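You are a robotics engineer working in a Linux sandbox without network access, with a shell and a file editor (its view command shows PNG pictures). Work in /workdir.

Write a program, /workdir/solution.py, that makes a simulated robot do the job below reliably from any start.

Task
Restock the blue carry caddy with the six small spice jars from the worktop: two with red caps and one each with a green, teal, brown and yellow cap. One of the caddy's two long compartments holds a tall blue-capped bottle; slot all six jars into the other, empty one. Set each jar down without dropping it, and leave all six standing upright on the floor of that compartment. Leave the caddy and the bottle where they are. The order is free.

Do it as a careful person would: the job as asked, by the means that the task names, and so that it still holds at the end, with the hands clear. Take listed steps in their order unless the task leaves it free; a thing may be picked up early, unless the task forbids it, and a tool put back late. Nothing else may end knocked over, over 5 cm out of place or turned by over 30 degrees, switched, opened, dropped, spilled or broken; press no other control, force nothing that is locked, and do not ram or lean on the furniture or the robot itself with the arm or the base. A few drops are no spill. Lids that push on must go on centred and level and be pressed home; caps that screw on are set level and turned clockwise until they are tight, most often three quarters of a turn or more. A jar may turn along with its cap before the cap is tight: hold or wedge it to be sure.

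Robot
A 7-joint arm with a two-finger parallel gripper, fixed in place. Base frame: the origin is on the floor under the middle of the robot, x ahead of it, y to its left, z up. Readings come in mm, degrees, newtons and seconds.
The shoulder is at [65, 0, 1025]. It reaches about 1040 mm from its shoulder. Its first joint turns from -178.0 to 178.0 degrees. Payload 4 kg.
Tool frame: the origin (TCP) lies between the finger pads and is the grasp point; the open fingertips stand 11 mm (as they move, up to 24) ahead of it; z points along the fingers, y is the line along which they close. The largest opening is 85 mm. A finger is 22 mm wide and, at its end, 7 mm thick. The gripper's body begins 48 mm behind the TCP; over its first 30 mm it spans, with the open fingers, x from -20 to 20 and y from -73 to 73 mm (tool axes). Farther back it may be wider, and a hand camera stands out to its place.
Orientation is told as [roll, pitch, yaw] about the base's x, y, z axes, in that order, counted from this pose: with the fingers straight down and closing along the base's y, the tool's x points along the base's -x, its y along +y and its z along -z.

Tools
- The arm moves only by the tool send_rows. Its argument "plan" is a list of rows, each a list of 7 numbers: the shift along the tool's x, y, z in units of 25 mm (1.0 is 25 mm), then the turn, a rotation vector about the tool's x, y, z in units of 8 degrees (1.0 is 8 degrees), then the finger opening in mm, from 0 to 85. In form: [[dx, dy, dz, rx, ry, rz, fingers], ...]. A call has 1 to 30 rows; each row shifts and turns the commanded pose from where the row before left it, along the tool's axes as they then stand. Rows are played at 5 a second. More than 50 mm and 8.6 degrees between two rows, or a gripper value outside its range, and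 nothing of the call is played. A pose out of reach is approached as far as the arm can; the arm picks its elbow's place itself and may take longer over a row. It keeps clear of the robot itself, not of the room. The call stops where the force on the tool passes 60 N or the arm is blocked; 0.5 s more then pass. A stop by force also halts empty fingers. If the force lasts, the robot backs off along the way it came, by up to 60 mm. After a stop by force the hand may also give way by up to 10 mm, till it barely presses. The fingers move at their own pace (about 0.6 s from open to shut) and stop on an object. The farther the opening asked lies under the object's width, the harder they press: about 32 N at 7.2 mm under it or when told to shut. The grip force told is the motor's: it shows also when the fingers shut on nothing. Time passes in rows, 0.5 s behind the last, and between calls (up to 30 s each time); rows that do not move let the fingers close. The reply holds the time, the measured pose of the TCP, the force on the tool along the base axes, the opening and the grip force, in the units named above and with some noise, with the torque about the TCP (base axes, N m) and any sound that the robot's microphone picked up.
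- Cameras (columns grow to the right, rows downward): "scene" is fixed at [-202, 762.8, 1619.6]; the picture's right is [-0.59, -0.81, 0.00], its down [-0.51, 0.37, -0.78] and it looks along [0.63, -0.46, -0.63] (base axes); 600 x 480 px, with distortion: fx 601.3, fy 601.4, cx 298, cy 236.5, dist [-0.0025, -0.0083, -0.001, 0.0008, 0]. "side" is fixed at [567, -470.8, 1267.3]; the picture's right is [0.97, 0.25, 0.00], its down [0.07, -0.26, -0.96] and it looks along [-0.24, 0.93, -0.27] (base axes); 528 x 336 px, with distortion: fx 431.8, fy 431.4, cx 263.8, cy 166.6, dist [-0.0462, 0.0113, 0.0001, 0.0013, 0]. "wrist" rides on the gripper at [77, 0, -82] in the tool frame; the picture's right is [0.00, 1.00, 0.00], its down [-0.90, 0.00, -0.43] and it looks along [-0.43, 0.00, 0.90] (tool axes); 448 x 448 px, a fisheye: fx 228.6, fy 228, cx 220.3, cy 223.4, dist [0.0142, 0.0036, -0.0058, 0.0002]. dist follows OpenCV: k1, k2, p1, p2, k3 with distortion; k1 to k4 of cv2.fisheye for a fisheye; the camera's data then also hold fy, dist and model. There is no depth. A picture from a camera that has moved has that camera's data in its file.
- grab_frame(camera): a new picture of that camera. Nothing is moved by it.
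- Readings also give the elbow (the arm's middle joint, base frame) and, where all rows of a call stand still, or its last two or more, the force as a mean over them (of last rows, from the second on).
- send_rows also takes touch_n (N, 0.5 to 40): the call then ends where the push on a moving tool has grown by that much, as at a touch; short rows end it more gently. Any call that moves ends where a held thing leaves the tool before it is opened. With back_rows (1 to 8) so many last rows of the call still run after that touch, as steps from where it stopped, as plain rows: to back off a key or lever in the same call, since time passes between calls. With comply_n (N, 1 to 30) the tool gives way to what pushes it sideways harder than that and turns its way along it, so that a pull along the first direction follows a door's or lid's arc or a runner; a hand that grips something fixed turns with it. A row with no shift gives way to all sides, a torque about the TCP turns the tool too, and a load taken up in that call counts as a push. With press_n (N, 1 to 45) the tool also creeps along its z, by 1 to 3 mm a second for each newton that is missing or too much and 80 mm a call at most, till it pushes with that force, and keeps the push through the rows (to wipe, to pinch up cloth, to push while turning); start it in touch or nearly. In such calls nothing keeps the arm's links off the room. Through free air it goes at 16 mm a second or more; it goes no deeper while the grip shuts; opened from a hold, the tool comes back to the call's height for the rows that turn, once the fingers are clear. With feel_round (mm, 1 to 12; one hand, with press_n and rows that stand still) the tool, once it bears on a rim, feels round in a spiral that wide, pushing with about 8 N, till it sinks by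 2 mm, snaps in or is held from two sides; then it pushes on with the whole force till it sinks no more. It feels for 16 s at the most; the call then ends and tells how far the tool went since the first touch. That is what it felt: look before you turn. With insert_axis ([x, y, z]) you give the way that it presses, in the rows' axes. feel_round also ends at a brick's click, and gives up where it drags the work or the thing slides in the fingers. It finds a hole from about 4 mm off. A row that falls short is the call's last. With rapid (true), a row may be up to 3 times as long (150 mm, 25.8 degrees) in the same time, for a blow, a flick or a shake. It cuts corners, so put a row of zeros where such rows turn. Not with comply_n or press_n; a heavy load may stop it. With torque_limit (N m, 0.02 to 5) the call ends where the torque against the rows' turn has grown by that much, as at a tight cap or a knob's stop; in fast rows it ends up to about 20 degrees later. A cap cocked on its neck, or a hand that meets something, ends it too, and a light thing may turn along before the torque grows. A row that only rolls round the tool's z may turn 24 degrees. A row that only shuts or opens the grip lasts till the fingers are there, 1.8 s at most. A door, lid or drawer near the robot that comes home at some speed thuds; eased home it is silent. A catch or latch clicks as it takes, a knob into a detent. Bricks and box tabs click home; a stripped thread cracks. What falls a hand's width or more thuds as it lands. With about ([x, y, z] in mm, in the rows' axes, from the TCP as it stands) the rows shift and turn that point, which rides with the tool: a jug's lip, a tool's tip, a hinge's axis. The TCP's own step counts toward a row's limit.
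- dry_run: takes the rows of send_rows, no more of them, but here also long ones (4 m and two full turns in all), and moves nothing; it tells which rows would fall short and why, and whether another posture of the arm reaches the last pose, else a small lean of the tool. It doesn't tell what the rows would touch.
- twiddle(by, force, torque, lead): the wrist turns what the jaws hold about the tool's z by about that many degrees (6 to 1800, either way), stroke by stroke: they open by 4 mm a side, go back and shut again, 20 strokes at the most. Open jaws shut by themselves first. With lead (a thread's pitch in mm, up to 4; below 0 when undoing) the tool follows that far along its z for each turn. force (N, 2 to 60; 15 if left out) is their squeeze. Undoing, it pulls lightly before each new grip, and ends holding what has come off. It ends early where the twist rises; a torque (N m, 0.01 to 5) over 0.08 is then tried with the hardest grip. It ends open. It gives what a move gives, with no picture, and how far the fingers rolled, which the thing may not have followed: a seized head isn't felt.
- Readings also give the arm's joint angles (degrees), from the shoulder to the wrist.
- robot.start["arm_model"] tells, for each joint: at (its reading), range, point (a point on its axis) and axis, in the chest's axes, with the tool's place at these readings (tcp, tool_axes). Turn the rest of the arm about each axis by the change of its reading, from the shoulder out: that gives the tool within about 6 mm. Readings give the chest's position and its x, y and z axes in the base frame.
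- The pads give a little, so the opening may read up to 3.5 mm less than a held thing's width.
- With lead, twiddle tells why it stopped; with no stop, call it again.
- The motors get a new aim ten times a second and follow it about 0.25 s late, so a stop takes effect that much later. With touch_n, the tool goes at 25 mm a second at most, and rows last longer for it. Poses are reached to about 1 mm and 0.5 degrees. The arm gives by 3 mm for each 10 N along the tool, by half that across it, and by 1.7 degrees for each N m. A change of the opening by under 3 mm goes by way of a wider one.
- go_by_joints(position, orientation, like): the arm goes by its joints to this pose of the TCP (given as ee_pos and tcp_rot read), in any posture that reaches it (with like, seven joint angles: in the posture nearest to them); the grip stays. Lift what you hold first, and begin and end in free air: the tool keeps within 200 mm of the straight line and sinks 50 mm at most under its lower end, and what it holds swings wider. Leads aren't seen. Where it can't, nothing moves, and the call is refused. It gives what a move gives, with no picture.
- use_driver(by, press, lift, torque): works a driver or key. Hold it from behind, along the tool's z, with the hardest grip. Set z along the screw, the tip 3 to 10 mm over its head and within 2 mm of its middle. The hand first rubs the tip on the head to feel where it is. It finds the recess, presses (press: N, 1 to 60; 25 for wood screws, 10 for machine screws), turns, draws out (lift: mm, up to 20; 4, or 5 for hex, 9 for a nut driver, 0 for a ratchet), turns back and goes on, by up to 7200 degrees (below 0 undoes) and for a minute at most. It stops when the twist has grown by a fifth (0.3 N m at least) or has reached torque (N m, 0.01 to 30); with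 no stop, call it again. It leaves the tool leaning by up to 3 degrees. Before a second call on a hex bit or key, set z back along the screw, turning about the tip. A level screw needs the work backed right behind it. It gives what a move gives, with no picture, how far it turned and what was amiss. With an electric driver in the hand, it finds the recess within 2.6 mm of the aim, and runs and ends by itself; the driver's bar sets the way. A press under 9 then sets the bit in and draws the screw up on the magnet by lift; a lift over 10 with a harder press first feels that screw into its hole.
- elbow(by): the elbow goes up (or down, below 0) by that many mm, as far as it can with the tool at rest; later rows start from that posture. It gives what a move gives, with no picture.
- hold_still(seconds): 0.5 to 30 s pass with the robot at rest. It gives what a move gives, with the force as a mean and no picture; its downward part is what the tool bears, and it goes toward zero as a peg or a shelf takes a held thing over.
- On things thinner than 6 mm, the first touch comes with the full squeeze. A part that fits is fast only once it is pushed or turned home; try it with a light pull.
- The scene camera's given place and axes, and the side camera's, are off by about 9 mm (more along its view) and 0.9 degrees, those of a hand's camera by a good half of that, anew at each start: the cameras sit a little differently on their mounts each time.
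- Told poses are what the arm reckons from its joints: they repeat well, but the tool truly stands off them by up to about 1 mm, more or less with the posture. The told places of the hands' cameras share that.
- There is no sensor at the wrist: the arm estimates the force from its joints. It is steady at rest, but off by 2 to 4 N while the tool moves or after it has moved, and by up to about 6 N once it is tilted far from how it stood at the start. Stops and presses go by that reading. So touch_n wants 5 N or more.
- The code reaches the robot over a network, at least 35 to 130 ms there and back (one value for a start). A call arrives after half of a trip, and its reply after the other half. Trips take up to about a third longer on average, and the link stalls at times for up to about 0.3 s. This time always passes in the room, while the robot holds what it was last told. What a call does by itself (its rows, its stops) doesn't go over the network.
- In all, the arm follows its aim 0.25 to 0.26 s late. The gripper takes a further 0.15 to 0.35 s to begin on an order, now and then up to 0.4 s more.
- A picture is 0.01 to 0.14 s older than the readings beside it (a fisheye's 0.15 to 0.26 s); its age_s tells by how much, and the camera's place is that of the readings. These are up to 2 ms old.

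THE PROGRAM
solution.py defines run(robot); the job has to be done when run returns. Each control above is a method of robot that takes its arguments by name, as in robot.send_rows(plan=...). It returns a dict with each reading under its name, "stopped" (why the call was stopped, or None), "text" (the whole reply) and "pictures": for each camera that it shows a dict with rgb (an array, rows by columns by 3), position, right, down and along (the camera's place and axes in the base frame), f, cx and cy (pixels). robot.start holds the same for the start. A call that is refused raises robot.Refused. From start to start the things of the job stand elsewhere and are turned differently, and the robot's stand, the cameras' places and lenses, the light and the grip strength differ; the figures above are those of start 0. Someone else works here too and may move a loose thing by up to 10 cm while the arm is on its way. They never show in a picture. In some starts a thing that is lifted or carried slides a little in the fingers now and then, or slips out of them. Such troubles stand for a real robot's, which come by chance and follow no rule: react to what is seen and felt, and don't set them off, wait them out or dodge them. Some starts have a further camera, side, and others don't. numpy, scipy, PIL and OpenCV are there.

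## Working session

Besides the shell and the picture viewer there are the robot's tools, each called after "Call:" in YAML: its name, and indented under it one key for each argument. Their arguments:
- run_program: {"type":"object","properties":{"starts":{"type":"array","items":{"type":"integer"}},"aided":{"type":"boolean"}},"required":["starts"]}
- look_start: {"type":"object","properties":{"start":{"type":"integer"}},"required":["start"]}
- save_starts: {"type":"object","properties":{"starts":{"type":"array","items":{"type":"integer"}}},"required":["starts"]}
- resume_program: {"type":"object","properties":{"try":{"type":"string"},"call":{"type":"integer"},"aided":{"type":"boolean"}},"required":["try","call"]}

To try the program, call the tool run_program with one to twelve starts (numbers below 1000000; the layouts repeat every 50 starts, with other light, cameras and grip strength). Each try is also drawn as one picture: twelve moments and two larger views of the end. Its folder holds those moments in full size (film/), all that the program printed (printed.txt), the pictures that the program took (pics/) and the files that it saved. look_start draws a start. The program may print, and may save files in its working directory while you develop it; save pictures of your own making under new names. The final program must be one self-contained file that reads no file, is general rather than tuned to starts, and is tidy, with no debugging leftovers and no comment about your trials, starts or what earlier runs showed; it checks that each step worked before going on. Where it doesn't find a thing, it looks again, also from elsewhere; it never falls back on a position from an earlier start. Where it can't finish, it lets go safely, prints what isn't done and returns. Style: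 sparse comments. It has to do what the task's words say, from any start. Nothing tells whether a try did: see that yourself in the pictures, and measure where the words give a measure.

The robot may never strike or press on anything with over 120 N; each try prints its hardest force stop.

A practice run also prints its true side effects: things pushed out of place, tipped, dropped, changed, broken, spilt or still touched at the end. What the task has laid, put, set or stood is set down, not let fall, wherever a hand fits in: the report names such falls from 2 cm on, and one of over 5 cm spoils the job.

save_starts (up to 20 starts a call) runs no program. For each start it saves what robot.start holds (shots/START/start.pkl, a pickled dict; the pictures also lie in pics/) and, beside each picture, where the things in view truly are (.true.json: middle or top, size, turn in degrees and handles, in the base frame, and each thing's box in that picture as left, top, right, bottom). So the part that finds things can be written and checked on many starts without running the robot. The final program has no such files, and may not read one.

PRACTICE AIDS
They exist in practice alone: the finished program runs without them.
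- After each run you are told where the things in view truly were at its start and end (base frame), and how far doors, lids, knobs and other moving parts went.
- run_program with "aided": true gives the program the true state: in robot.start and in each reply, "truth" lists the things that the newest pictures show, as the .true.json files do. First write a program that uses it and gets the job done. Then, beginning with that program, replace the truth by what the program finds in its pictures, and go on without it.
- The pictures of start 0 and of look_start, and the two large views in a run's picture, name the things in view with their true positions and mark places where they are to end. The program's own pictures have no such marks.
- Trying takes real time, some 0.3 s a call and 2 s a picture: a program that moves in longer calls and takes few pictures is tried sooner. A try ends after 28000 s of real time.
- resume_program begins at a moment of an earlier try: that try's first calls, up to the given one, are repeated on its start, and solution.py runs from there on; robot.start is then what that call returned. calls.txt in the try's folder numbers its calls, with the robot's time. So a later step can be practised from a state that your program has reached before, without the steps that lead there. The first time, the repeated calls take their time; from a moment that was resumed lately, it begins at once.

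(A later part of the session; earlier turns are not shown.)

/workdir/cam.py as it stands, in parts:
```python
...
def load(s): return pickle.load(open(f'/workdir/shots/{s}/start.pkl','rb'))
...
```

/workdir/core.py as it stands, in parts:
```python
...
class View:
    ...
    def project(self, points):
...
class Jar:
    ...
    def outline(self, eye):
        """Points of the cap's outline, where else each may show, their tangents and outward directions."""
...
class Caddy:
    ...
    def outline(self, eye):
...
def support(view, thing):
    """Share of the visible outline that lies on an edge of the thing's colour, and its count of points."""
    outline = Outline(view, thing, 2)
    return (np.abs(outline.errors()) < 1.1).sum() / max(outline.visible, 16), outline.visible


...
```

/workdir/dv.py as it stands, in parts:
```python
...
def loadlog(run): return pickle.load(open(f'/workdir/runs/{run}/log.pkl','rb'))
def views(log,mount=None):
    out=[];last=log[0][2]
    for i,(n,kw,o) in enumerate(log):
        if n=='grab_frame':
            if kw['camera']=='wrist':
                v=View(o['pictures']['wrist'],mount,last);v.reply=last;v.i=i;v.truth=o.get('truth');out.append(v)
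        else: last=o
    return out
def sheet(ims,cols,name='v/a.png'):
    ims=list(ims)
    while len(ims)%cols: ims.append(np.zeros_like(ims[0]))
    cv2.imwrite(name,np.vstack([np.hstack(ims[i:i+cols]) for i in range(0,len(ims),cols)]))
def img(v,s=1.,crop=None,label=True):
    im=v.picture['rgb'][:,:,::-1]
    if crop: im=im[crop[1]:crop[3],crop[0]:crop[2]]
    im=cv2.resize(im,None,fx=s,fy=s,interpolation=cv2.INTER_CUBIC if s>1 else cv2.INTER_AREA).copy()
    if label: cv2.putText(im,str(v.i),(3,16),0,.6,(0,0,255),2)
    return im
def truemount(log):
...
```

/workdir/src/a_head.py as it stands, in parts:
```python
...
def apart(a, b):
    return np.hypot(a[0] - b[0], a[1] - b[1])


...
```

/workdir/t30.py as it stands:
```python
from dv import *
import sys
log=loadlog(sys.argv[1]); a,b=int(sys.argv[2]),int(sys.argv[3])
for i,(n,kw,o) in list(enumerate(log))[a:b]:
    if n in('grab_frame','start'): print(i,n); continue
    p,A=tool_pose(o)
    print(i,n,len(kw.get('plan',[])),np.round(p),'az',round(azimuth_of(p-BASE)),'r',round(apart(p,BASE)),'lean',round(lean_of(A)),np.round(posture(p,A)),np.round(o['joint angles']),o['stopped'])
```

Call:
run_program:
  starts: [134,138,139,102,106,127,157,169,172,181]
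  aided: true

```text
start 134: the program ran to its end; ended at 543 s after 256 calls; force stops 0; side effects: none; picture: runs/023_start134/film.png
truly, at the start (base frame, mm): spice jar middle [334.0, 216.0, 960.0], turned 28.0 degrees; spice jar middle [504.0, 302.0, 960.0], turned -171.0 degrees; spice jar middle [191.0, 467.0, 960.0], turned -127.0 degrees; spice jar middle [409.0, 255.0, 960.0], turned -22.0 degrees; spice jar middle [302.0, 535.0, 960.0], turned 101.0 degrees; spice jar middle [134.0, 396.0, 960.0], turned -107.0 degrees; lid middle [334.0, 216.0, 1004.0], turned 28.0 degrees; lid middle [409.0, 255.0, 1004.0], turned -22.0 degrees; lid middle [134.0, 396.0, 1004.0], turned -107.0 degrees; lid middle [191.0, 467.0, 1004.0], turned -128.0 degrees; lid middle [504.0, 302.0, 1004.0], turned -172.0 degrees; lid middle [302.0, 535.0, 1004.0], turned 101.0 degrees; grind nut of the pepper mill middle [535.0, 394.0, 941.0], turned to 135.0 degrees (shut 0.0, open 270.0); head of the pepper mill middle [559.0, 417.0, 941.0], turned to -0.0 degrees (shut 0.0, open 360.0); carry caddy middle [615.0, 163.0, 1015.0], turned 45.0 degrees; lid middle [657.0, 121.0, 1141.0], turned -45.0 degrees
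truly, at the end (base frame, mm): spice jar middle [481.0, 104.0, 964.0], turned 11.0 degrees; spice jar middle [620.0, 228.0, 964.0], turned -11.0 degrees; spice jar middle [591.0, 172.0, 964.0], turned 176.0 degrees; spice jar middle [536.0, 106.0, 964.0], turned -173.0 degrees; spice jar middle [663.0, 270.0, 964.0], turned 27.0 degrees; spice jar middle [530.0, 161.0, 964.0], turned 130.0 degrees; lid middle [665.0, 110.0, 1141.0], turned -41.0 degrees; lid middle [591.0, 172.0, 1008.0], turned 176.0 degrees; lid middle [530.0, 161.0, 1008.0], turned 130.0 degrees; lid middle [536.0, 106.0, 1008.0], turned -173.0 degrees; lid middle [620.0, 228.0, 1008.0], turned -11.0 degrees; vinegar bottle middle [665.0, 110.0, 1030.0], turned -41.0 degrees; lid middle [481.0, 104.0, 1008.0], turned 11.0 degrees; carry caddy middle [621.0, 148.0, 1015.0], turned 49.0 degrees; lid middle [663.0, 270.0, 1008.0], turned 27.0 degrees; grind nut of the pepper mill middle [535.0, 394.0, 941.0], turned to 135.0 degrees (shut 0.0, open 270.0)
truly, parts that move: grind nut of the pepper mill turns from 0 (shut) to 270 (open) degrees: 135 at the start, 135 to 135 on the way, 135 at the end; head of the pepper mill turns from 0 (shut) to 360 (open) degrees: -0 at the start, -0 to -0 on the way, -0 at the end
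  survey @ 17 placed 0 [] 6
INJECT {1: 'drop_swing', 4: 'caddy', 6: 'topple'}
the green jar has slipped out; looking again
  survey @ 84 placed 1 [('green', [458, 368, 931], 135)] 5
the red jar has slipped out; looking again
  survey @ 202 placed 4 [('red', [205, 382, 931], -5)] 2
  survey @ 257 placed 6 [] 0
All six jars stand in the caddy.

start 138: the program ran to its end; ended at 286 s after 152 calls; force stops 0; side effects: none; picture: runs/023_start138/film.png
truly, at the start (base frame, mm): spice jar middle [459.0, 339.0, 960.0], turned 169.0 degrees; spice jar middle [307.0, 398.0, 960.0], turned -146.0 degrees; spice jar middle [260.0, 539.0, 960.0], turned -165.0 degrees; spice jar middle [578.0, 371.0, 960.0], turned -147.0 degrees; spice jar middle [162.0, 568.0, 960.0], turned 177.0 degrees; spice jar middle [398.0, 459.0, 960.0], turned -92.0 degrees; lid middle [459.0, 339.0, 1004.0], turned 169.0 degrees; lid middle [578.0, 371.0, 1004.0], turned -147.0 degrees; lid middle [307.0, 398.0, 1004.0], turned -146.0 degrees; lid middle [398.0, 459.0, 1004.0], turned -92.0 degrees; carry caddy middle [686.0, 234.0, 1015.0], turned 45.0 degrees; lid middle [727.0, 192.0, 1141.0], turned -45.0 degrees; vinegar bottle middle [727.0, 192.0, 1030.0], turned -45.0 degrees; grind nut of the pepper mill middle [606.0, 465.0, 941.0], turned to 135.0 degrees (shut 0.0, open 270.0); head of the pepper mill middle [629.0, 488.0, 941.0], turned to -0.0 degrees (shut 0.0, open 360.0); lid middle [260.0, 539.0, 1004.0], turned -165.0 degrees
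truly, at the end (base frame, mm): spice jar middle [596.0, 251.0, 964.0], turned 49.0 degrees; spice jar middle [544.0, 198.0, 964.0], turned 171.0 degrees; spice jar middle [660.0, 259.0, 964.0], turned 74.0 degrees; spice jar middle [739.0, 351.0, 964.0], turned -125.0 degrees; spice jar middle [689.0, 313.0, 964.0], turned 93.0 degrees; spice jar middle [596.0, 198.0, 964.0], turned 153.0 degrees; lid middle [728.0, 191.0, 1141.0], turned -45.0 degrees; lid middle [596.0, 198.0, 1008.0], turned 153.0 degrees; lid middle [596.0, 251.0, 1008.0], turned 49.0 degrees; lid middle [660.0, 259.0, 1008.0], turned 74.0 degrees; lid middle [544.0, 198.0, 1008.0], turned 171.0 degrees; vinegar bottle middle [728.0, 191.0, 1030.0], turned -45.0 degrees; lid middle [689.0, 313.0, 1008.0], turned 93.0 degrees; carry caddy middle [687.0, 232.0, 1015.0], turned 45.0 degrees; lid middle [739.0, 351.0, 1008.0], turned -125.0 degrees; grind nut of the pepper mill middle [606.0, 465.0, 941.0], turned to 135.0 degrees (shut 0.0, open 270.0)
truly, parts that move: grind nut of the pepper mill turns from 0 (shut) to 270 (open) degrees: 135 at the start, 135 to 135 on the way, 135 at the end; head of the pepper mill turns from 0 (shut) to 360 (open) degrees: -0 at the start, -0 to -0 on the way, -0 at the end; base unit drawer slides from 0 (shut) to 475 (open) mm: 0 at the start, 0 to 0 on the way, 0 at the end; second top base unit drawer slides from 0 (shut) to 475 (open) mm: 0 at the start, 0 to 0 on the way, 0 at the end
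  survey @ 17 placed 0 [] 6
INJECT {0: 'topple', 1: 'caddy', 3: 'drop_swing'}
the red jar has slipped out; looking again
  survey @ 94 placed 3 [] 3
  survey @ 153 placed 6 [] 0
All six jars stand in the caddy.

start 139: the program ran to its end; ended at 592 s after 276 calls; force stops 0; side effects: spice tipped; spice was dropped, not set down; picture: runs/023_start139/film.png
truly, at the start (base frame, mm): spice jar middle [509.0, 251.0, 960.0], turned -171.0 degrees; spice jar middle [610.0, 370.0, 960.0], turned 11.0 degrees; spice jar middle [321.0, 447.0, 960.0], turned -56.0 degrees; spice jar middle [455.0, 377.0, 960.0], turned -65.0 degrees; spice jar middle [187.0, 575.0, 960.0], turned -92.0 degrees; spice jar middle [349.0, 607.0, 960.0], turned 149.0 degrees; lid middle [509.0, 251.0, 1004.0], turned -171.0 degrees; lid middle [763.0, 157.0, 1141.0], turned -45.0 degrees; carry caddy middle [721.0, 198.0, 1015.0], turned 45.0 degrees; vinegar bottle middle [763.0, 157.0, 1030.0], turned -45.0 degrees; lid middle [455.0, 377.0, 1004.0], turned -65.0 degrees; lid middle [610.0, 370.0, 1004.0], turned 11.0 degrees; lid middle [321.0, 447.0, 1004.0], turned -56.0 degrees
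truly, at the end (base frame, mm): spice jar middle [630.0, 217.0, 964.0], turned 155.0 degrees; spice jar middle [773.0, 318.0, 964.0], turned -6.0 degrees; spice jar middle [630.0, 165.0, 964.0], turned 155.0 degrees; spice jar middle [693.0, 225.0, 964.0], turned -97.0 degrees; spice jar middle [723.0, 278.0, 964.0], turned -169.0 degrees; spice jar middle [469.0, 649.0, 932.0], turned 176.0 degrees; lid middle [472.0, 694.0, 932.0], turned 176.0 degrees; glass mixing bowl middle [608.0, 679.0, 963.0], turned -45.0 degrees; grind nut of the pepper mill middle [641.0, 430.0, 941.0], turned to 135.0 degrees (shut 0.0, open 270.0); head of the pepper mill middle [665.0, 453.0, 941.0], turned to -0.0 degrees (shut 0.0, open 360.0); base unit drawer middle [450.0, 521.0, 780.0], slid to 0.0 (shut 0.0, open 475.0); lid middle [630.0, 217.0, 1008.0], turned 155.0 degrees
truly, parts that move: grind nut of the pepper mill turns from 0 (shut) to 270 (open) degrees: 135 at the start, 135 to 135 on the way, 135 at the end; head of the pepper mill turns from 0 (shut) to 360 (open) degrees: -0 at the start, -0 to -0 on the way, -0 at the end; base unit drawer slides from 0 (shut) to 475 (open) mm: 0 at the start, 0 to 0 on the way, 0 at the end; second top base unit drawer slides from 0 (shut) to 475 (open) mm: 0 at the start, 0 to 0 on the way, 0 at the end
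  survey @ 17 placed 0 [] 6
INJECT {0: 'drop_swing', 2: 'slide', 5: 'drop_lift'}
the red jar has slipped out; looking again
  survey @ 63 placed 0 [('red', [473, 702, 930], 84)] 6
  injected slide 8.4
the red jar has slipped out; looking again
  survey @ 184 placed 4 [('red', [473, 702, 930], 84)] 2
  survey @ 239 placed 5 [('red', [473, 702, 930], 84)] 1
  survey @ 276 placed 5 [('red', [473, 702, 930], 84)] 1
Not done: the jars with these caps are not in the caddy: red.

start 102: the program ran to its end; ended at 734 s after 324 calls; force stops 0; side effects: spice tipped; spice was dropped, not set down; picture: runs/023_start102/film.png
truly, at the start (base frame, mm): spice jar middle [462.0, -16.0, 960.0], turned 99.0 degrees; spice jar middle [547.0, -48.0, 960.0], turned -42.0 degrees; spice jar middle [593.0, 333.0, 960.0], turned -175.0 degrees; spice jar middle [375.0, 152.0, 960.0], turned -65.0 degrees; spice jar middle [434.0, 327.0, 960.0], turned -159.0 degrees; spice jar middle [605.0, 418.0, 960.0], turned 166.0 degrees; lid middle [434.0, 327.0, 1004.0], turned -159.0 degrees; lid middle [375.0, 152.0, 1004.0], turned -65.0 degrees; lid middle [593.0, 333.0, 1004.0], turned -175.0 degrees; lid middle [605.0, 418.0, 1004.0], turned 166.0 degrees
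truly, at the end (base frame, mm): spice jar middle [463.0, -233.0, 964.0], turned 94.0 degrees; caddy top [550.0, -212.0, 914.0], turned 0.0 degrees; spice jar middle [551.0, -232.0, 964.0], turned -61.0 degrees; spice jar middle [613.0, -216.0, 964.0], turned 102.0 degrees; spice jar middle [499.0, -197.0, 964.0], turned 66.0 degrees; spice jar middle [491.0, 365.0, 932.0], turned 110.0 degrees; spice jar middle [675.0, -223.0, 964.0], turned 41.0 degrees; lid middle [675.0, -223.0, 1008.0], turned 41.0 degrees; head of the pepper mill middle [690.0, -50.0, 941.0], turned to -0.0 degrees (shut 0.0, open 360.0); grind nut of the pepper mill middle [657.0, -50.0, 941.0], turned to 135.0 degrees (shut 0.0, open 270.0); lid middle [613.0, -216.0, 1008.0], turned 102.0 degrees; lid middle [551.0, -232.0, 1008.0], turned -61.0 degrees; pepper mill middle [832.0, -50.0, 941.0], turned -90.0 degrees; lid middle [499.0, -197.0, 1008.0], turned 66.0 degrees; lid middle [550.0, -329.0, 1141.0], turned -90.0 degrees; glass mixing bowl middle [810.0, 150.0, 963.0], turned -90.0 degrees
truly, parts that move: grind nut of the pepper mill turns from 0 (shut) to 270 (open) degrees: 135 at the start, 135 to 135 on the way, 135 at the end; head of the pepper mill turns from 0 (shut) to 360 (open) degrees: -0 at the start, -0 to -0 on the way, -0 at the end; base unit drawer slides from 0 (shut) to 475 (open) mm: 0 at the start, 0 to 0 on the way, 0 at the end; top base unit drawer slides from 0 (shut) to 475 (open) mm: 0 at the start, 0 to 0 on the way, 0 at the end; second top base unit drawer slides from 0 (shut) to 475 (open) mm: 0 at the start, 0 to 0 on the way, 0 at the end
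  survey @ 17 placed 0 [] 6
INJECT {2: 'drop_lift', 3: 'moved', 4: 'topple'}
the yellow jar has slipped out; looking again
  survey @ 101 placed 2 [('yellow', [530, 382, 929], -149)] 4
the yellow jar is not in sight; looking again
  survey @ 142 placed 2 [('yellow', [530, 382, 929], -149)] 4
stopped in row 3: the held thing left the tool; the commanded pose is now the measured one; looking again
  survey @ 187 placed 2 [('yellow', [542, 383, 929], 20)] 4
  survey @ 283 placed 5 [('yellow', [542, 383, 929], 20)] 1
  survey @ 324 placed 5 [('yellow', [542, 383, 929], 20)] 1
Not done: the jars with these caps are not in the caddy: yellow.

start 106: the program ran to its end; ended at 1273 s after 534 calls; force stops 0; side effects: spice tipped; picture: runs/023_start106/film.png
truly, at the start (base frame, mm): spice jar middle [329.0, 295.0, 960.0], turned -72.0 degrees; spice jar middle [373.0, 477.0, 960.0], turned -163.0 degrees; spice jar middle [295.0, 384.0, 960.0], turned -107.0 degrees; spice jar middle [228.0, 344.0, 960.0], turned -173.0 degrees; spice jar middle [225.0, 607.0, 960.0], turned -169.0 degrees; spice jar middle [163.0, 477.0, 960.0], turned 113.0 degrees; lid middle [228.0, 344.0, 1004.0], turned -173.0 degrees; lid middle [295.0, 384.0, 1004.0], turned -107.0 degrees; lid middle [163.0, 477.0, 1004.0], turned 113.0 degrees; lid middle [329.0, 295.0, 1004.0], turned -72.0 degrees; lid middle [373.0, 477.0, 1004.0], turned -163.0 degrees; lid middle [225.0, 607.0, 1004.0], turned -169.0 degrees; grind nut of the pepper mill middle [500.0, 429.0, 941.0], turned to 135.0 degrees (shut 0.0, open 270.0); head of the pepper mill middle [523.0, 453.0, 941.0], turned to -0.0 degrees (shut 0.0, open 360.0)
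truly, at the end (base frame, mm): spice jar middle [324.0, 263.0, 931.0], turned 48.0 degrees; spice jar middle [584.0, 278.0, 964.0], turned 139.0 degrees; spice jar middle [489.0, 163.0, 964.0], turned 87.0 degrees; spice jar middle [490.0, 216.0, 964.0], turned 85.0 degrees; spice jar middle [631.0, 316.0, 964.0], turned 100.0 degrees; spice jar middle [553.0, 223.0, 964.0], turned -60.0 degrees; lid middle [621.0, 157.0, 1141.0], turned -45.0 degrees; lid middle [553.0, 223.0, 1008.0], turned -60.0 degrees; vinegar bottle middle [621.0, 157.0, 1030.0], turned -45.0 degrees; lid middle [584.0, 278.0, 1008.0], turned 139.0 degrees; lid middle [489.0, 163.0, 1008.0], turned 87.0 degrees; lid middle [490.0, 216.0, 1008.0], turned 85.0 degrees; carry caddy middle [580.0, 198.0, 1015.0], turned 45.0 degrees; lid middle [631.0, 316.0, 1008.0], turned 100.0 degrees; lid middle [358.0, 234.0, 931.0], turned 48.0 degrees; grind nut of the pepper mill middle [500.0, 429.0, 941.0], turned to 135.0 degrees (shut 0.0, open 270.0)
truly, parts that move: grind nut of the pepper mill turns from 0 (shut) to 270 (open) degrees: 135 at the start, 135 to 135 on the way, 135 at the end; head of the pepper mill turns from 0 (shut) to 360 (open) degrees: -0 at the start, -0 to -0 on the way, -0 at the end; base unit drawer slides from 0 (shut) to 475 (open) mm: 0 at the start, 0 to 0 on the way, 0 at the end
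  survey @ 17 placed 0 [] 6
INJECT {1: 'topple', 4: 'topple', 5: 'drop_swing'}
the red jar has slipped out; looking again
  survey @ 135 placed 4 [('red', [383, 250, 932], -43)] 2
the brown jar has slipped out; looking again
  survey @ 191 placed 4 [('brown', [382, 403, 932], -130), ('red', [363, 226, 932], -41)] 2
the grip missed the brown jar; looking again
  survey @ 241 placed 4 [('brown', [372, 402, 932], -131), ('red', [363, 226, 932], -41)] 2
the grip missed the brown jar; looking again
  survey @ 291 placed 4 [('brown', [366, 395, 932], -136), ('red', [350, 238, 932], 142)] 2
the grip missed the brown jar; looking again
  survey @ 341 placed 4 [('brown', [379, 396, 932], 45), ('red', [363, 227, 932], -39)] 2
  survey @ 413 placed 5 [('red', [350, 238, 932], 141)] 1
the fingers met something; looking again
  survey @ 461 placed 5 [('red', [351, 238, 932], 140)] 1
the fingers met something; looking again
  survey @ 501 placed 5 [('red', [364, 227, 932], -41)] 1
  survey @ 534 placed 5 [('red', [364, 227, 932], -38)] 1
Not done: the jars with these caps are not in the caddy: red.

start 127: the program ran to its end; ended at 608 s after 261 calls; force stops 0; side effects: spice tipped; picture: runs/023_start127/film.png
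truly, at the start (base frame, mm): spice jar middle [281.0, 244.0, 960.0], turned 119.0 degrees; caddy top [574.0, 204.0, 914.0], turned 45.0 degrees; spice jar middle [288.0, 433.0, 960.0], turned -148.0 degrees; spice jar middle [397.0, 465.0, 960.0], turned 45.0 degrees; spice jar middle [141.0, 429.0, 960.0], turned 92.0 degrees; spice jar middle [317.0, 325.0, 960.0], turned 45.0 degrees; spice jar middle [144.0, 627.0, 960.0], turned -146.0 degrees; lid middle [141.0, 429.0, 1004.0], turned 91.0 degrees; lid middle [288.0, 433.0, 1004.0], turned -149.0 degrees; lid middle [281.0, 244.0, 1004.0], turned 119.0 degrees; lid middle [317.0, 325.0, 1004.0], turned 45.0 degrees; lid middle [144.0, 627.0, 1004.0], turned -146.0 degrees; lid middle [397.0, 465.0, 1004.0], turned 45.0 degrees; base unit drawer middle [344.0, 486.0, 780.0], slid to 0.0 (shut 0.0, open 475.0)
truly, at the end (base frame, mm): spice jar middle [525.0, 181.0, 964.0], turned -95.0 degrees; spice jar middle [588.0, 188.0, 964.0], turned 64.0 degrees; spice jar middle [621.0, 244.0, 964.0], turned -8.0 degrees; spice jar middle [127.0, 421.0, 932.0], turned 98.0 degrees; spice jar middle [528.0, 128.0, 964.0], turned 31.0 degrees; spice jar middle [667.0, 282.0, 964.0], turned 119.0 degrees; grind nut of the pepper mill middle [535.0, 394.0, 941.0], turned to 135.0 degrees (shut 0.0, open 270.0); head of the pepper mill middle [559.0, 417.0, 941.0], turned to -0.0 degrees (shut 0.0, open 360.0); glass mixing bowl middle [502.0, 643.0, 963.0], turned -45.0 degrees; pepper mill middle [659.0, 518.0, 941.0], turned -45.0 degrees; lid middle [621.0, 244.0, 1008.0], turned -8.0 degrees; lid middle [667.0, 282.0, 1008.0], turned 119.0 degrees; lid middle [525.0, 181.0, 1008.0], turned -95.0 degrees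; lid middle [588.0, 188.0, 1008.0], turned 64.0 degrees; lid middle [528.0, 128.0, 1008.0], turned 31.0 degrees; lid middle [657.0, 121.0, 1141.0], turned -45.0 degrees
truly, parts that move: base unit drawer slides from 0 (shut) to 475 (open) mm: 0 at the start, 0 to 0 on the way, 0 at the end; grind nut of the pepper mill turns from 0 (shut) to 270 (open) degrees: 135 at the start, 135 to 135 on the way, 135 at the end; head of the pepper mill turns from 0 (shut) to 360 (open) degrees: -0 at the start, -0 to -0 on the way, -0 at the end
  survey @ 17 placed 0 [] 6
INJECT {0: 'caddy', 2: 'moved', 6: 'topple'}
there is no room for the hand in the caddy; looking again
  survey @ 42 placed 0 [] 6
the brown jar has slipped out; looking again
  survey @ 151 placed 3 [] 2
  survey @ 224 placed 5 [] 0
  survey @ 261 placed 5 [] 0
Not done: the jars with these caps are not in the caddy: brown.

start 157: the program ran to its end; ended at 408 s after 191 calls; force stops 0; side effects: none; picture: runs/023_start157/film.png
truly, at the start (base frame, mm): spice jar middle [384.0, 211.0, 960.0], turned -132.0 degrees; spice jar middle [577.0, 348.0, 960.0], turned -103.0 degrees; spice jar middle [433.0, 333.0, 960.0], turned 115.0 degrees; spice jar middle [537.0, 261.0, 960.0], turned -179.0 degrees; spice jar middle [296.0, 443.0, 960.0], turned 97.0 degrees; spice jar middle [221.0, 551.0, 960.0], turned 39.0 degrees; lid middle [384.0, 211.0, 1004.0], turned -132.0 degrees; lid middle [433.0, 333.0, 1004.0], turned 114.0 degrees; lid middle [537.0, 261.0, 1004.0], turned -179.0 degrees; lid middle [296.0, 443.0, 1004.0], turned 97.0 degrees; lid middle [577.0, 348.0, 1004.0], turned -103.0 degrees; lid middle [727.0, 121.0, 1141.0], turned -45.0 degrees; carry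 caddy middle [686.0, 163.0, 1015.0], turned 45.0 degrees; grind nut of the pepper mill middle [606.0, 394.0, 941.0], turned to 135.0 degrees (shut 0.0, open 270.0); vinegar bottle middle [727.0, 121.0, 1030.0], turned -45.0 degrees; lid middle [221.0, 551.0, 1004.0], turned 39.0 degrees
truly, at the end (base frame, mm): spice jar middle [561.0, 90.0, 964.0], turned -140.0 degrees; spice jar middle [743.0, 258.0, 964.0], turned -140.0 degrees; spice jar middle [608.0, 146.0, 964.0], turned -3.0 degrees; spice jar middle [671.0, 158.0, 964.0], turned 8.0 degrees; spice jar middle [615.0, 92.0, 964.0], turned -61.0 degrees; spice jar middle [699.0, 217.0, 964.0], turned -32.0 degrees; lid middle [744.0, 97.0, 1141.0], turned -41.0 degrees; lid middle [671.0, 158.0, 1008.0], turned 8.0 degrees; lid middle [608.0, 146.0, 1008.0], turned -3.0 degrees; lid middle [615.0, 92.0, 1008.0], turned -61.0 degrees; lid middle [699.0, 217.0, 1008.0], turned -32.0 degrees; lid middle [561.0, 90.0, 1008.0], turned -140.0 degrees; vinegar bottle middle [744.0, 97.0, 1030.0], turned -41.0 degrees; carry caddy middle [700.0, 135.0, 1015.0], turned 49.0 degrees; lid middle [743.0, 258.0, 1008.0], turned -140.0 degrees; grind nut of the pepper mill middle [606.0, 394.0, 941.0], turned to 135.0 degrees (shut 0.0, open 270.0)
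truly, parts that move: grind nut of the pepper mill turns from 0 (shut) to 270 (open) degrees: 135 at the start, 135 to 135 on the way, 135 at the end; head of the pepper mill turns from 0 (shut) to 360 (open) degrees: -0 at the start, -0 to -0 on the way, -0 at the end; base unit drawer slides from 0 (shut) to 475 (open) mm: 0 at the start, 0 to 0 on the way, 0 at the end
  survey @ 17 placed 0 [] 6
INJECT {1: 'topple', 2: 'drop_swing', 4: 'caddy'}
the brown jar has slipped out; looking again
  survey @ 101 placed 2 [('brown', [489, 339, 931], 127)] 4
  survey @ 192 placed 6 [] 0
All six jars stand in the caddy.

start 169: the program ran to its end; ended at 515 s after 249 calls; force stops 0; side effects: spice tipped; spice was dropped, not set down; picture: runs/023_start169/film.png
truly, at the start (base frame, mm): spice jar middle [290.0, 330.0, 960.0], turned -169.0 degrees; caddy top [609.0, 240.0, 914.0], turned 45.0 degrees; spice jar middle [488.0, 414.0, 960.0], turned -94.0 degrees; spice jar middle [207.0, 511.0, 960.0], turned 161.0 degrees; spice jar middle [347.0, 470.0, 960.0], turned 161.0 degrees; spice jar middle [212.0, 625.0, 960.0], turned -65.0 degrees; spice jar middle [381.0, 400.0, 960.0], turned -114.0 degrees; lid middle [290.0, 330.0, 1004.0], turned -169.0 degrees; lid middle [692.0, 157.0, 1141.0], turned -45.0 degrees; lid middle [381.0, 400.0, 1004.0], turned -114.0 degrees; carry caddy middle [650.0, 198.0, 1015.0], turned 45.0 degrees; vinegar bottle middle [692.0, 157.0, 1030.0], turned -45.0 degrees; lid middle [488.0, 414.0, 1004.0], turned -94.0 degrees; lid middle [347.0, 470.0, 1004.0], turned 161.0 degrees; grind nut of the pepper mill middle [571.0, 430.0, 941.0], turned to 135.0 degrees (shut 0.0, open 270.0)
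truly, at the end (base frame, mm): spice jar middle [560.0, 218.0, 964.0], turned -126.0 degrees; spice jar middle [588.0, 380.0, 932.0], turned -103.0 degrees; spice jar middle [623.0, 226.0, 964.0], turned 11.0 degrees; spice jar middle [655.0, 281.0, 964.0], turned 45.0 degrees; spice jar middle [703.0, 317.0, 964.0], turned -146.0 degrees; spice jar middle [560.0, 163.0, 964.0], turned -162.0 degrees; glass mixing bowl middle [537.0, 679.0, 963.0], turned -45.0 degrees
truly, parts that move: grind nut of the pepper mill turns from 0 (shut) to 270 (open) degrees: 135 at the start, 135 to 135 on the way, 135 at the end; head of the pepper mill turns from 0 (shut) to 360 (open) degrees: -0 at the start, -0 to -0 on the way, 0 at the end; base unit drawer slides from 0 (shut) to 475 (open) mm: 0 at the start, 0 to 0 on the way, 0 at the end; second top base unit drawer slides from 0 (shut) to 475 (open) mm: 0 at the start, 0 to 0 on the way, 0 at the end
  survey @ 17 placed 0 [] 6
INJECT {0: 'caddy', 1: 'moved', 4: 'drop_swing'}
the brown jar is not in sight; looking again
  survey @ 55 placed 1 [] 5
the green jar has slipped out; looking again
  survey @ 106 placed 1 [('green', [637, 368, 933], -13)] 5
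  survey @ 212 placed 5 [('green', [637, 368, 933], -14)] 1
  survey @ 249 placed 5 [('green', [637, 368, 933], -16)] 1
Not done: the jars with these caps are not in the caddy: green.

start 172: the program ran to its end; ended at 424 s after 210 calls; force stops 0; side effects: spice tipped; spice was dropped, not set down; picture: runs/023_start172/film.png
truly, at the start (base frame, mm): spice jar middle [503.0, 292.0, 960.0], turned -86.0 degrees; spice jar middle [405.0, 492.0, 960.0], turned -4.0 degrees; spice jar middle [333.0, 521.0, 960.0], turned 130.0 degrees; spice jar middle [397.0, 337.0, 960.0], turned 42.0 degrees; spice jar middle [255.0, 422.0, 960.0], turned -133.0 degrees; spice jar middle [300.0, 369.0, 960.0], turned -151.0 degrees; lid middle [300.0, 369.0, 1004.0], turned -151.0 degrees; lid middle [255.0, 422.0, 1004.0], turned -133.0 degrees; lid middle [397.0, 337.0, 1004.0], turned 42.0 degrees; lid middle [333.0, 521.0, 1004.0], turned 130.0 degrees; lid middle [405.0, 492.0, 1004.0], turned -4.0 degrees; lid middle [503.0, 292.0, 1004.0], turned -86.0 degrees
truly, at the end (base frame, mm): spice jar middle [661.0, 188.0, 964.0], turned -116.0 degrees; spice jar middle [738.0, 283.0, 964.0], turned -134.0 degrees; spice jar middle [691.0, 244.0, 964.0], turned 66.0 degrees; spice jar middle [596.0, 181.0, 964.0], turned -105.0 degrees; spice jar middle [599.0, 125.0, 964.0], turned 55.0 degrees; spice jar middle [105.0, 370.0, 22.0], turned -24.0 degrees; lid middle [727.0, 122.0, 1141.0], turned -45.0 degrees; lid middle [661.0, 188.0, 1008.0], turned -116.0 degrees; lid middle [599.0, 125.0, 1008.0], turned 55.0 degrees; vinegar bottle middle [727.0, 122.0, 1030.0], turned -45.0 degrees; lid middle [596.0, 181.0, 1008.0],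 turned -105.0 degrees; lid middle [691.0, 244.0, 1008.0], turned 66.0 degrees; carry caddy middle [686.0, 163.0, 1015.0], turned 45.0 degrees; lid middle [738.0, 283.0, 1008.0], turned -134.0 degrees; grind nut of the pepper mill middle [606.0, 394.0, 941.0], turned to 135.0 degrees (shut 0.0, open 270.0); head of the pepper mill middle [629.0, 418.0, 941.0], turned to -0.0 degrees (shut 0.0, open 360.0)
truly, parts that move: grind nut of the pepper mill turns from 0 (shut) to 270 (open) degrees: 135 at the start, 135 to 135 on the way, 135 at the end; head of the pepper mill turns from 0 (shut) to 360 (open) degrees: -0 at the start, -0 to -0 on the way, -0 at the end; base unit drawer slides from 0 (shut) to 475 (open) mm: 0 at the start, 0 to 0 on the way, 0 at the end; second top base unit drawer slides from 0 (shut) to 475 (open) mm: 0 at the start, 0 to 0 on the way, 0 at the end
  survey @ 17 placed 0 [] 6
INJECT {1: 'caddy', 3: 'moved', 5: 'drop_lift'}
the red jar has slipped out; looking again
  survey @ 134 placed 4 [] 1
  survey @ 181 placed 5 [] 0
  survey @ 210 placed 5 [] 0
Not done: the jars with these caps are not in the caddy: red.

start 181: the program ran to its end; ended at 417 s after 206 calls; force stops 0; side effects: spice tipped; spice was dropped, not set down; picture: runs/023_start181/film.png
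truly, at the start (base frame, mm): spice jar middle [485.0, 484.0, 960.0], turned -162.0 degrees; spice jar middle [570.0, 338.0, 960.0], turned -47.0 degrees; spice jar middle [305.0, 625.0, 960.0], turned -49.0 degrees; spice jar middle [428.0, 323.0, 960.0], turned -127.0 degrees; spice jar middle [231.0, 598.0, 960.0], turned -106.0 degrees; spice jar middle [430.0, 533.0, 960.0], turned -26.0 degrees; lid middle [428.0, 323.0, 1004.0], turned -127.0 degrees; lid middle [231.0, 598.0, 1004.0], turned -106.0 degrees; lid middle [430.0, 533.0, 1004.0], turned -26.0 degrees; lid middle [305.0, 625.0, 1004.0], turned -49.0 degrees; lid middle [485.0, 484.0, 1004.0], turned -162.0 degrees; lid middle [570.0, 338.0, 1004.0], turned -47.0 degrees
truly, at the end (base frame, mm): spice jar middle [694.0, 224.0, 964.0], turned 117.0 degrees; spice jar middle [574.0, 409.0, 932.0], turned -3.0 degrees; spice jar middle [774.0, 317.0, 964.0], turned -79.0 degrees; spice jar middle [631.0, 216.0, 964.0], turned 92.0 degrees; spice jar middle [633.0, 162.0, 964.0], turned 136.0 degrees; spice jar middle [725.0, 278.0, 964.0], turned -21.0 degrees; lid middle [577.0, 454.0, 932.0], turned -3.0 degrees; grind nut of the pepper mill middle [641.0, 430.0, 941.0], turned to 135.0 degrees (shut 0.0, open 270.0); lid middle [631.0, 216.0, 1008.0], turned 92.0 degrees; head of the pepper mill middle [665.0, 453.0, 941.0], turned to -0.0 degrees (shut 0.0, open 360.0); lid middle [725.0, 278.0, 1008.0], turned -21.0 degrees; lid middle [694.0, 224.0, 1008.0], turned 117.0 degrees; lid middle [774.0, 317.0, 1008.0], turned -79.0 degrees; lid middle [633.0, 162.0, 1008.0], turned 136.0 degrees; lid middle [763.0, 157.0, 1141.0], turned -45.0 degrees; glass mixing bowl middle [608.0, 679.0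, 963.0], turned -45.0 degrees
truly, parts that move: grind nut of the pepper mill turns from 0 (shut) to 270 (open) degrees: 135 at the start, 135 to 135 on the way, 135 at the end; head of the pepper mill turns from 0 (shut) to 360 (open) degrees: -0 at the start, -0 to -0 on the way, -0 at the end
  survey @ 17 placed 0 [] 6
INJECT {2: 'caddy', 4: 'drop_lift', 5: 'moved'}
the green jar has slipped out; looking again
  survey @ 128 placed 4 [('green', [577, 462, 930], 86)] 2
  survey @ 177 placed 5 [('green', [577, 462, 930], 87)] 1
  survey @ 206 placed 5 [('green', [577, 462, 930], 87)] 1
Not done: the jars with these caps are not in the caddy: green.
```

```bash
cd /workdir; cat > t31.py <<'E'
from dv import *
import sys
for run in sys.argv[1:]:
    log=loadlog(run); last=None
    print(run)
    for i,(n,kw,o) in enumerate(log):
        for x in o.get('truth') or []:
            if x['name']=='carry caddy' and 'centre' in x:
                c=np.array(x['centre'])
                if last is None or np.linalg.norm(c-last[1])>1.5: print('  ',last and last[0],'->',i,n,c)
                last=(i,c)
E
python3 t31.py 023_start134 023_start157 023_start138; ls -d runs/* | wc -l; grep -l INJECT runs/*/printed.txt | wc -l; for f in $(grep -L INJECT runs/*/printed.txt); do grep -H -E "looking again" $f | head -2; done | cut -c1-170
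```

```text
023_start134
   None -> 0 start [ 615.  163. 1015.]
   125 -> 126 send_rows [ 621.  148. 1015.]
023_start157
   None -> 0 start [ 686.  163. 1015.]
   123 -> 124 send_rows [ 700.  135. 1015.]
023_start138
   None -> 0 start [ 686.  234. 1015.]
102
29
runs/021_start868617/printed.txt:43:-0.6/15/t0 47:-0.8/8/t0 | 43:1.0/14/t0 47:1.3/7/t0 | 43:-0.1/15/t0 47:-0.1/10/t0 | 43:-0.3/14/t0 47:-1.1/7/t0 | 43:-0.3/13/t0 47:-0.5/
runs/021_start868617/printed.txt:the brown jar did not come to stand; looking again
```

```bash
cd /workdir; python3 t30.py 023_start134 112 134; python3 t30.py 023_start157 112 132; cat runs/023_start134/odd.txt runs/023_start157/odd.txt | cut -c1-250
```

```text
112 send_rows 21 [ 615.  243. 1014.] az 24 r 606 lean 30 [ 25.  88.  42. -30.] [ 60.  29.  46.  90. -15.  41. -13.] stopped in row 15: the force on the tool changed by as much as was asked; the commanded pose now lies on the row's line, as far along as the tool got
113 send_rows 1 [ 615.  243. 1014.] az 24 r 606 lean 30 [ 25.  88.  42. -30.] [ 60.  30.  46.  89. -15.  41. -14.] None
114 send_rows 9 [ 616.  243. 1154.] az 24 r 606 lean 30 [ 21.  68.  65. -30.] [ 59.  25.  48.  69. -10.  65. -16.] None
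115 grab_frame
116 send_rows 18 [ 185.  463. 1155.] az 75 r 479 lean 35 [ 12.  83.  76. -74.] [ 82.  13. -17.  83.  38.  78. -82.] None
117 grab_frame
118 send_rows 8 [ 187.  464. 1055.] az 75 r 481 lean 35 [ 15.  98.  62. -74.] [ 83.  16. -16.  97.  43.  65. -94.] None
119 grab_frame
120 send_rows 2 [ 187.  464. 1044.] az 75 r 481 lean 35 [ 16.  99.  61. -74.] [ 83.  17. -16.  98.  44.  64. -96.] None
121 send_rows 7 [ 187.  465. 1008.] az 75 r 482 lean 35 [ 18. 103.  56. -74.] [  84.   19.  -15.  102.   47.   60. -101.] None
122 send_rows 1 [ 186.  465. 1010.] az 75 r 482 lean 35 [ 18. 103.  56. -74.] [  84.   19.  -15.  102.   47.   59. -101.] None
123 send_rows 11 [ 187.  466. 1154.] az 75 r 483 lean 35 [ 12.  83.  76. -74.] [ 82.  13. -17.  83.  39.  78. -83.] None
124 send_rows 17 [ 482.  295. 1154.] az 35 r 515 lean 35 [ 14.  80.  73. -67.] [ 53.  14.  -1.  80.  34.  73. -73.] None
125 grab_frame
126 send_rows 12 [ 573.  141. 1154.] az 15 r 532 lean 35 [ 16.  78.  71. -62.] [ 37.  16.   7.  78.  30.  70. -67.] None
127 grab_frame
128 send_rows 7 [ 590.  174. 1154.] az 18 r 558 lean 35 [ 22.  70.  77. -70.] [ 40.  22.   8.  70.  30.  76. -72.] None
129 grab_frame
130 send_rows 23 [ 589.  175. 1044.] az 18 r 557 lean 35 [ 25.  85.  63. -70.] [ 41.  25.   9.  85.  33.  61. -83.] None
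131 send_rows 22 [ 588.  176. 1014.] az 18 r 557 lean 35 [ 27.  89.  59. -71.] [ 42.  26.   9.  89.  34.  56. -86.] stopped in row 16: the force on the tool changed by as much as was asked; the commanded pose now lies on the row's line, as far along as the tool got
132 send_rows 1 [ 588.  176. 1014.] az 18 r 557 lean 35 [ 27.  89.  59. -70.] [ 42.  26.   9.  89.  34.  56. -86.] None
133 send_rows 9 [ 588.  175. 1154.] az 18 r 556 lean 35 [ 22.  69.  78. -71.] [ 41.  22.   8.  69.  30.  77. -72.] None
112 send_rows 1 [217. 545. 980.] az 74 r 567 lean 75 [ 36. 132.  67. -45.] [ 145.   89.  101.  133. -143.   45.   63.] None
113 send_rows 9 [ 217.  546. 1122.] az 74 r 568 lean 75 [ 14. 123.  49. -45.] [ 150.   66.  112.  125. -117.   36.   62.] None
114 send_rows 11 [ 220.  547. 1155.] az 74 r 570 lean 35 [ 12.  83.  53. -21.] [132.  43. 108.  85. -58.  74.  26.] None
115 grab_frame
116 send_rows 8 [ 221.  545. 1054.] az 74 r 569 lean 35 [ 15.  98.  36. -22.] [133.  49. 102.  99. -67.  63.  35.] None
117 grab_frame
118 send_rows 1 [ 222.  546. 1045.] az 74 r 569 lean 35 [ 16.  99.  34. -21.] [132.  49. 101. 100. -68.  62.  36.] None
119 send_rows 8 [ 221.  546. 1010.] az 74 r 570 lean 35 [ 18. 103.  29. -22.] [132.  52.  98. 104. -72.  59.  39.] None
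120 send_rows 1 [ 221.  547. 1010.] az 74 r 570 lean 35 [ 18. 103.  29. -22.] [132.  52.  98. 104. -72.  59.  39.] None
121 send_rows 11 [ 221.  546. 1155.] az 74 r 570 lean 35 [ 12.  83.  53. -22.] [132.  44. 108.  85. -58.  74.  26.] None
122 send_rows 21 [ 611.  302. 1154.] az 29 r 628 lean 35 [ 26.  64.  69. -50.] [ 77.  53. 104.  65. -54.  81.  -7.] None
123 grab_frame
124 send_rows 11 [ 680.  162. 1154.] az 15 r 641 lean 34 [ 31.  54.  77. -59.] [ 58.  55. 104.  56. -53.  87. -20.] None
125 grab_frame
126 send_rows 6 [ 668.  159. 1155.] az 15 r 628 lean 35 [ 29.  58.  76. -59.] [ 61.  54. 105.  60. -51.  85. -18.] None
127 grab_frame
128 send_rows 23 [ 668.  160. 1044.] az 15 r 629 lean 35 [ 31.  75.  59. -59.] [ 66.  63. 102.  77. -57.  72. -13.] None
129 send_rows 21 [ 667.  161. 1014.] az 15 r 628 lean 35 [ 33.  79.  56. -60.] [ 67.  65. 101.  80. -59.  70. -12.] stopped in row 16: the force on the tool changed by as much as was asked; the commanded pose now lies on the row's line, as far along as the tool got
130 send_rows 1 [ 667.  161. 1014.] az 15 r 628 lean 35 [ 33.  79.  56. -60.] [ 67.  65. 101.  80. -59.  70. -12.] None
131 send_rows 9 [ 667.  161. 1155.] az 15 r 628 lean 35 [ 29.  58.  76. -60.] [ 61.  54. 104.  59. -51.  85. -18.] Nonecat: runs/023_start134/odd.txt: No such file or directory
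cat: runs/023_start157/odd.txt: No such file or directory
```

```bash
cd /workdir; cat > t32.py <<'E'
from dv import *
ims=[]
for run,ids in (('023_start134',(125,127)),('023_start157',(123,125))):
    log=loadlog(run); m,js,c=truemount(log)
    for v in views(log,m):
        if v.i in ids:
            im=img(v,1.3)
            for p in v.project(c.outline(v.eye)[0]): cv2.circle(im,tuple(np.round(p*1.3).astype(int).tolist()),2,(0,255,255),-1)
            print(run,v.i,support(v,c))
            ims.append(im)
sheet(ims,2)
E
python3 t32.py
```

```text
023_start134 125 (np.float64(0.6785714285714286), 28)
023_start134 127 (np.float64(0.10588235294117647), 85)
023_start157 123 (np.float64(0.8428571428571429), 70)
023_start157 125 (np.float64(0.12), 75)
```

View /workdir/v/a.png

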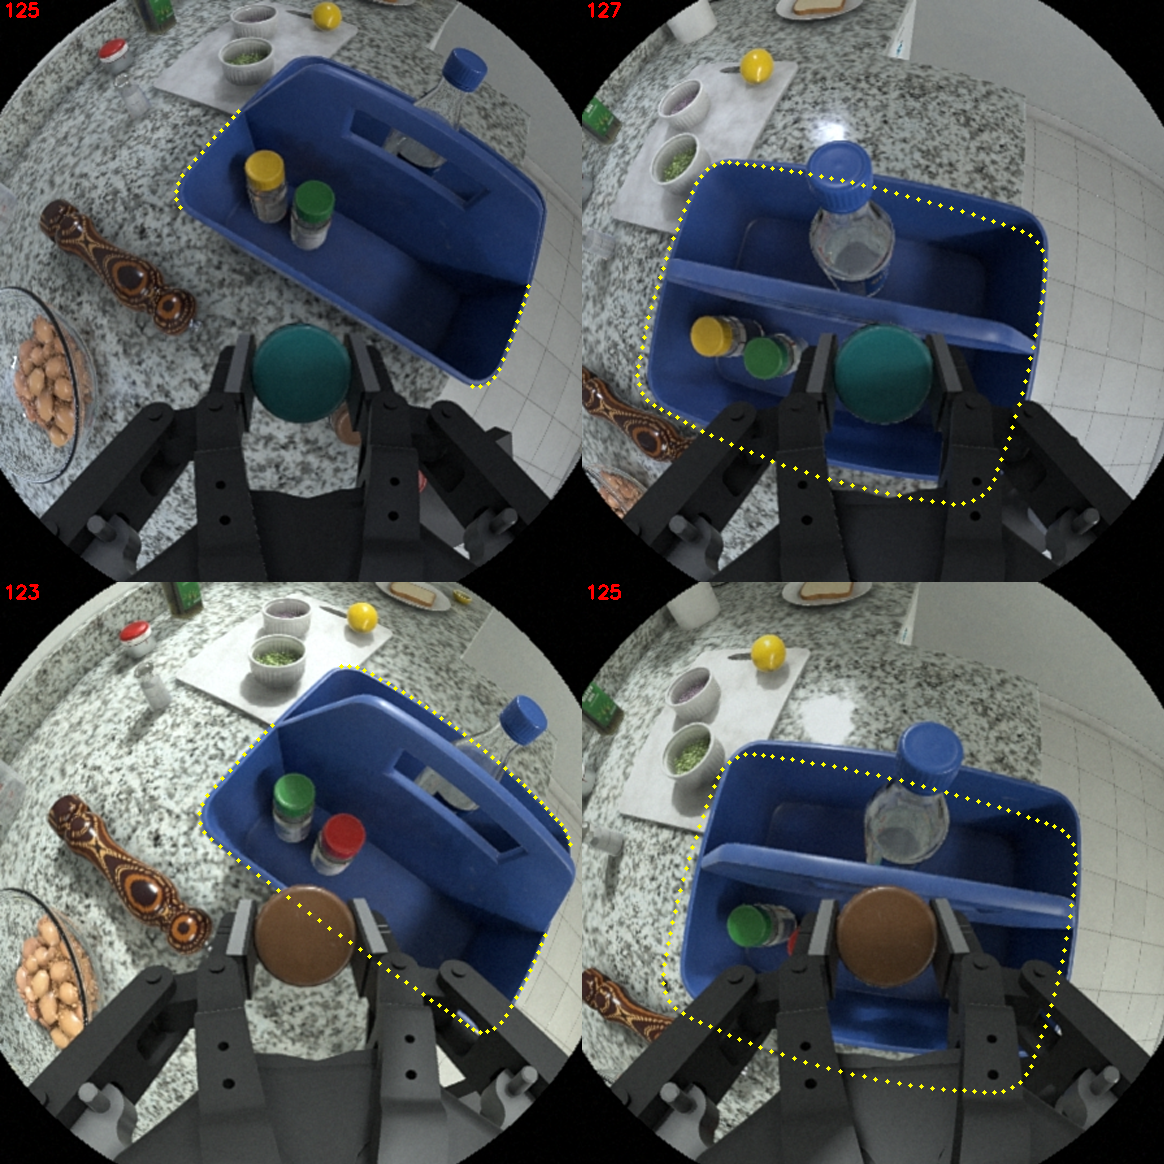

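```bash
cd /workdir; cat > t33.py <<'E'
from dv import *
import glob,os
n=0
for f in sorted(glob.glob('runs/*/log.pkl')):
    run=f.split('/')[1]
    if 'INJECT' in open(f'runs/{run}/printed.txt').read(): continue
    log=loadlog(run)
    if 'truth' not in log[0][2]: continue
    n+=1
    pl=[];cad=[]
    for i,(nm,kw,o) in enumerate(log):
        for x in o.get('truth') or []:
            if 'centre' not in x: continue
            c=np.array(x['centre'])
            if x['name']=='spice jar' and abs(c[2]-960)<0.6 and all(apart(c,p)>8 for p in pl): pl.append(c)
            if x['name']=='carry caddy' and all(apart(c,p)>3 for p in cad): cad.append(c)
    if len(pl)!=6 or len(cad)!=1: print(run,len(pl),len(cad))
print(n)
E
python3 t33.py; ls runs | cut -c1-3 | uniq -c | tr '\n' ' '
```

```text
      1 002       1 004       4 005       1 006       8 007      12 008      10 009       9 010      12 011       1 012       1 013       1 014       1 015       1 016       4 017       4 018       4 019       1 020       6 021      10 022      10 023 Traceback (most recent call last):
  File "/workdir/t33.py", line 8, in <module>
    if 'truth' not in log[0][2]: continue
                      ~~~~~~^^^
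KeyError: 2
```

```bash
cd /workdir; sed -i "s/    if 'truth' not in log\[0\]\[2\]: continue/    if not isinstance(log[0],tuple) or 'truth' not in log[0][2]: continue/" t33.py; python3 t33.py; for r in 007 008 009 010 011; do python3 - <<E
import pickle,glob
for f in sorted(glob.glob('runs/${r}_*/log.pkl')):
    l=pickle.load(open(f,'rb'))
    try: print(f.split('/')[1], 'T' if 'truth' in l[0][2] else '-', len(l), end=' | ')
    except Exception as e: print(f, 'old', end=' | ')
print()
E
done
```

```text
017_start12 18 1
017_start18 18 1
017_start5 7 1
017_start868617 8 1
018_start12 7 1
018_start18 8 1
018_start23 8 1
019_start23 7 1
019_start5 8 1
39
007_start0 T 125 | 007_start1 T 108 | 007_start2 T 125 | 007_start3 T 125 | 007_start4 T 131 | 007_start5 T 108 | 007_start6 T 125 | 007_start7 T 125 | 
008_start10 T 125 | 008_start11 T 125 | 008_start12 T 125 | 008_start14 T 125 | 008_start15 T 125 | 008_start16 T 125 | 008_start17 T 125 | 008_start18 T 125 | 008_start19 T 125 | 008_start20 T 125 | 008_start8 T 125 | 008_start9 T 125 | 
009_start21 - 125 | 009_start22 - 125 | 009_start23 - 125 | 009_start24 - 125 | 009_start25 - 72 | 009_start26 - 125 | 009_start27 - 125 | 009_start28 - 125 | 009_start29 - 125 | 009_start30 - 128 | 
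010_start31 T 134 | 010_start32 T 232 | 010_start33 T 153 | 010_start34 T 262 | 010_start35 T 226 | 010_start36 T 144 | 010_start37 T 152 | 010_start38 T 183 | 010_start39 T 230 | 
011_start123402 - 127 | 011_start222238 - 126 | 011_start31430 - 131 | 011_start345639 - 127 | 011_start410011 - 127 | 011_start500004 - 127 | 011_start654336 - 127 | 011_start71208 - 131 | 011_start777725 - 127 | 011_start868617 - 127 | 011_start90034 - 126 | 011_start999923 - 126 | 
```

```bash
cd /workdir; cat > t34.py <<'E'
from dv import *
import sys
for run in sys.argv[1:]:
    log=loadlog(run)
    s=''
    for n,kw,o in log:
        if n=='grab_frame': s+='L'
        elif n=='send_rows':
            g=kw['plan'][-1][6]
            s+=('t' if 'touch_n' in kw else 'c' if g==0 else 'm')
        else: s+=n[0].upper()
    print(run,s)
E
python3 t34.py 011_start123402 011_start31430 011_start71208 011_start222238 009_start30 007_start4 007_start3; cat runs/011_start31430/printed.txt runs/011_start71208/printed.txt
```

```text
011_start123402 SmGmLmLmLmLmLmLmLmLmLmtcccLcLttmmLmLmLmtcccLcLttmmLmLmLmtcccLcLttmmLmLmLmtcccLcLttmmLmLmLmtcccLcLttmmLmLmLmtcccLcLttmmLmmmLmLmL
011_start31430 SmGmLmLmLmLmLmLmLmLmLmtcccLcLttmmLmLmLmtcccLcLttmmLmLmLmtcccLcLttmmLmLmLmtcccLcLttmmLmmLmLmtcccLcLttmmLmmLmLmtcccLcLcLttmmLmmmLmLmL
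011_start71208 SmGmLmLmLmLmLmLmLmLmLmLmLmtcccLcLttmmLmLmLmtcccLcLttmmLmLmLmtcccLcLttmmLmLmLmtcccLcLttmmLmLmLmtcccLcLttmmLmLmLmtcccLcLttmmLmmmLmLmL
011_start222238 SmGmLmLmLmLmLmLmLmLmLmtccLcLttmmLmLmLmtcccLcLttmmLmLmLmtcccLcLttmmLmLmLmtcccLcLttmmLmLmLmtcccLcLttmmLmLmLmtcccLcLttmmLmmmLmLmL
009_start30 SmGmLmLmLmLmLmLmLmLmtcLcLcLttLmmLmLmLmtcLcLcLttLmmLmLmLmtcLcLcLttLmmLmLmLmtcLcLcLttLmmLmmLmLmtcLcLccLttLmmLmmLmLmtcLcLcLttLmmLmL
007_start4 SmGmLmLmLmLmLmLmLmLmLmLmLmtcLcLcLttLmmLmLmLmtcLcLcLttLmmLmLmLmtcLcLcLttLmmLmLmLmtcLcLcLttLmmLmLmLmtcLcLcLttLmmLmLmLmtcLcLcLttLmmLmL
007_start3 SmGmLmLmLmLmLmLmLmLmtcLcLcLttLmmLmLmLmtcLcLcLttLmmLmLmLmtcLcLcLttLmmLmLmLmtcLcLcLttLmmLmLmLmtcLcLcLttLmmLmLmLmtcLcLcLttLmmLmL
All six jars stand in the caddy.
All six jars stand in the caddy.
```

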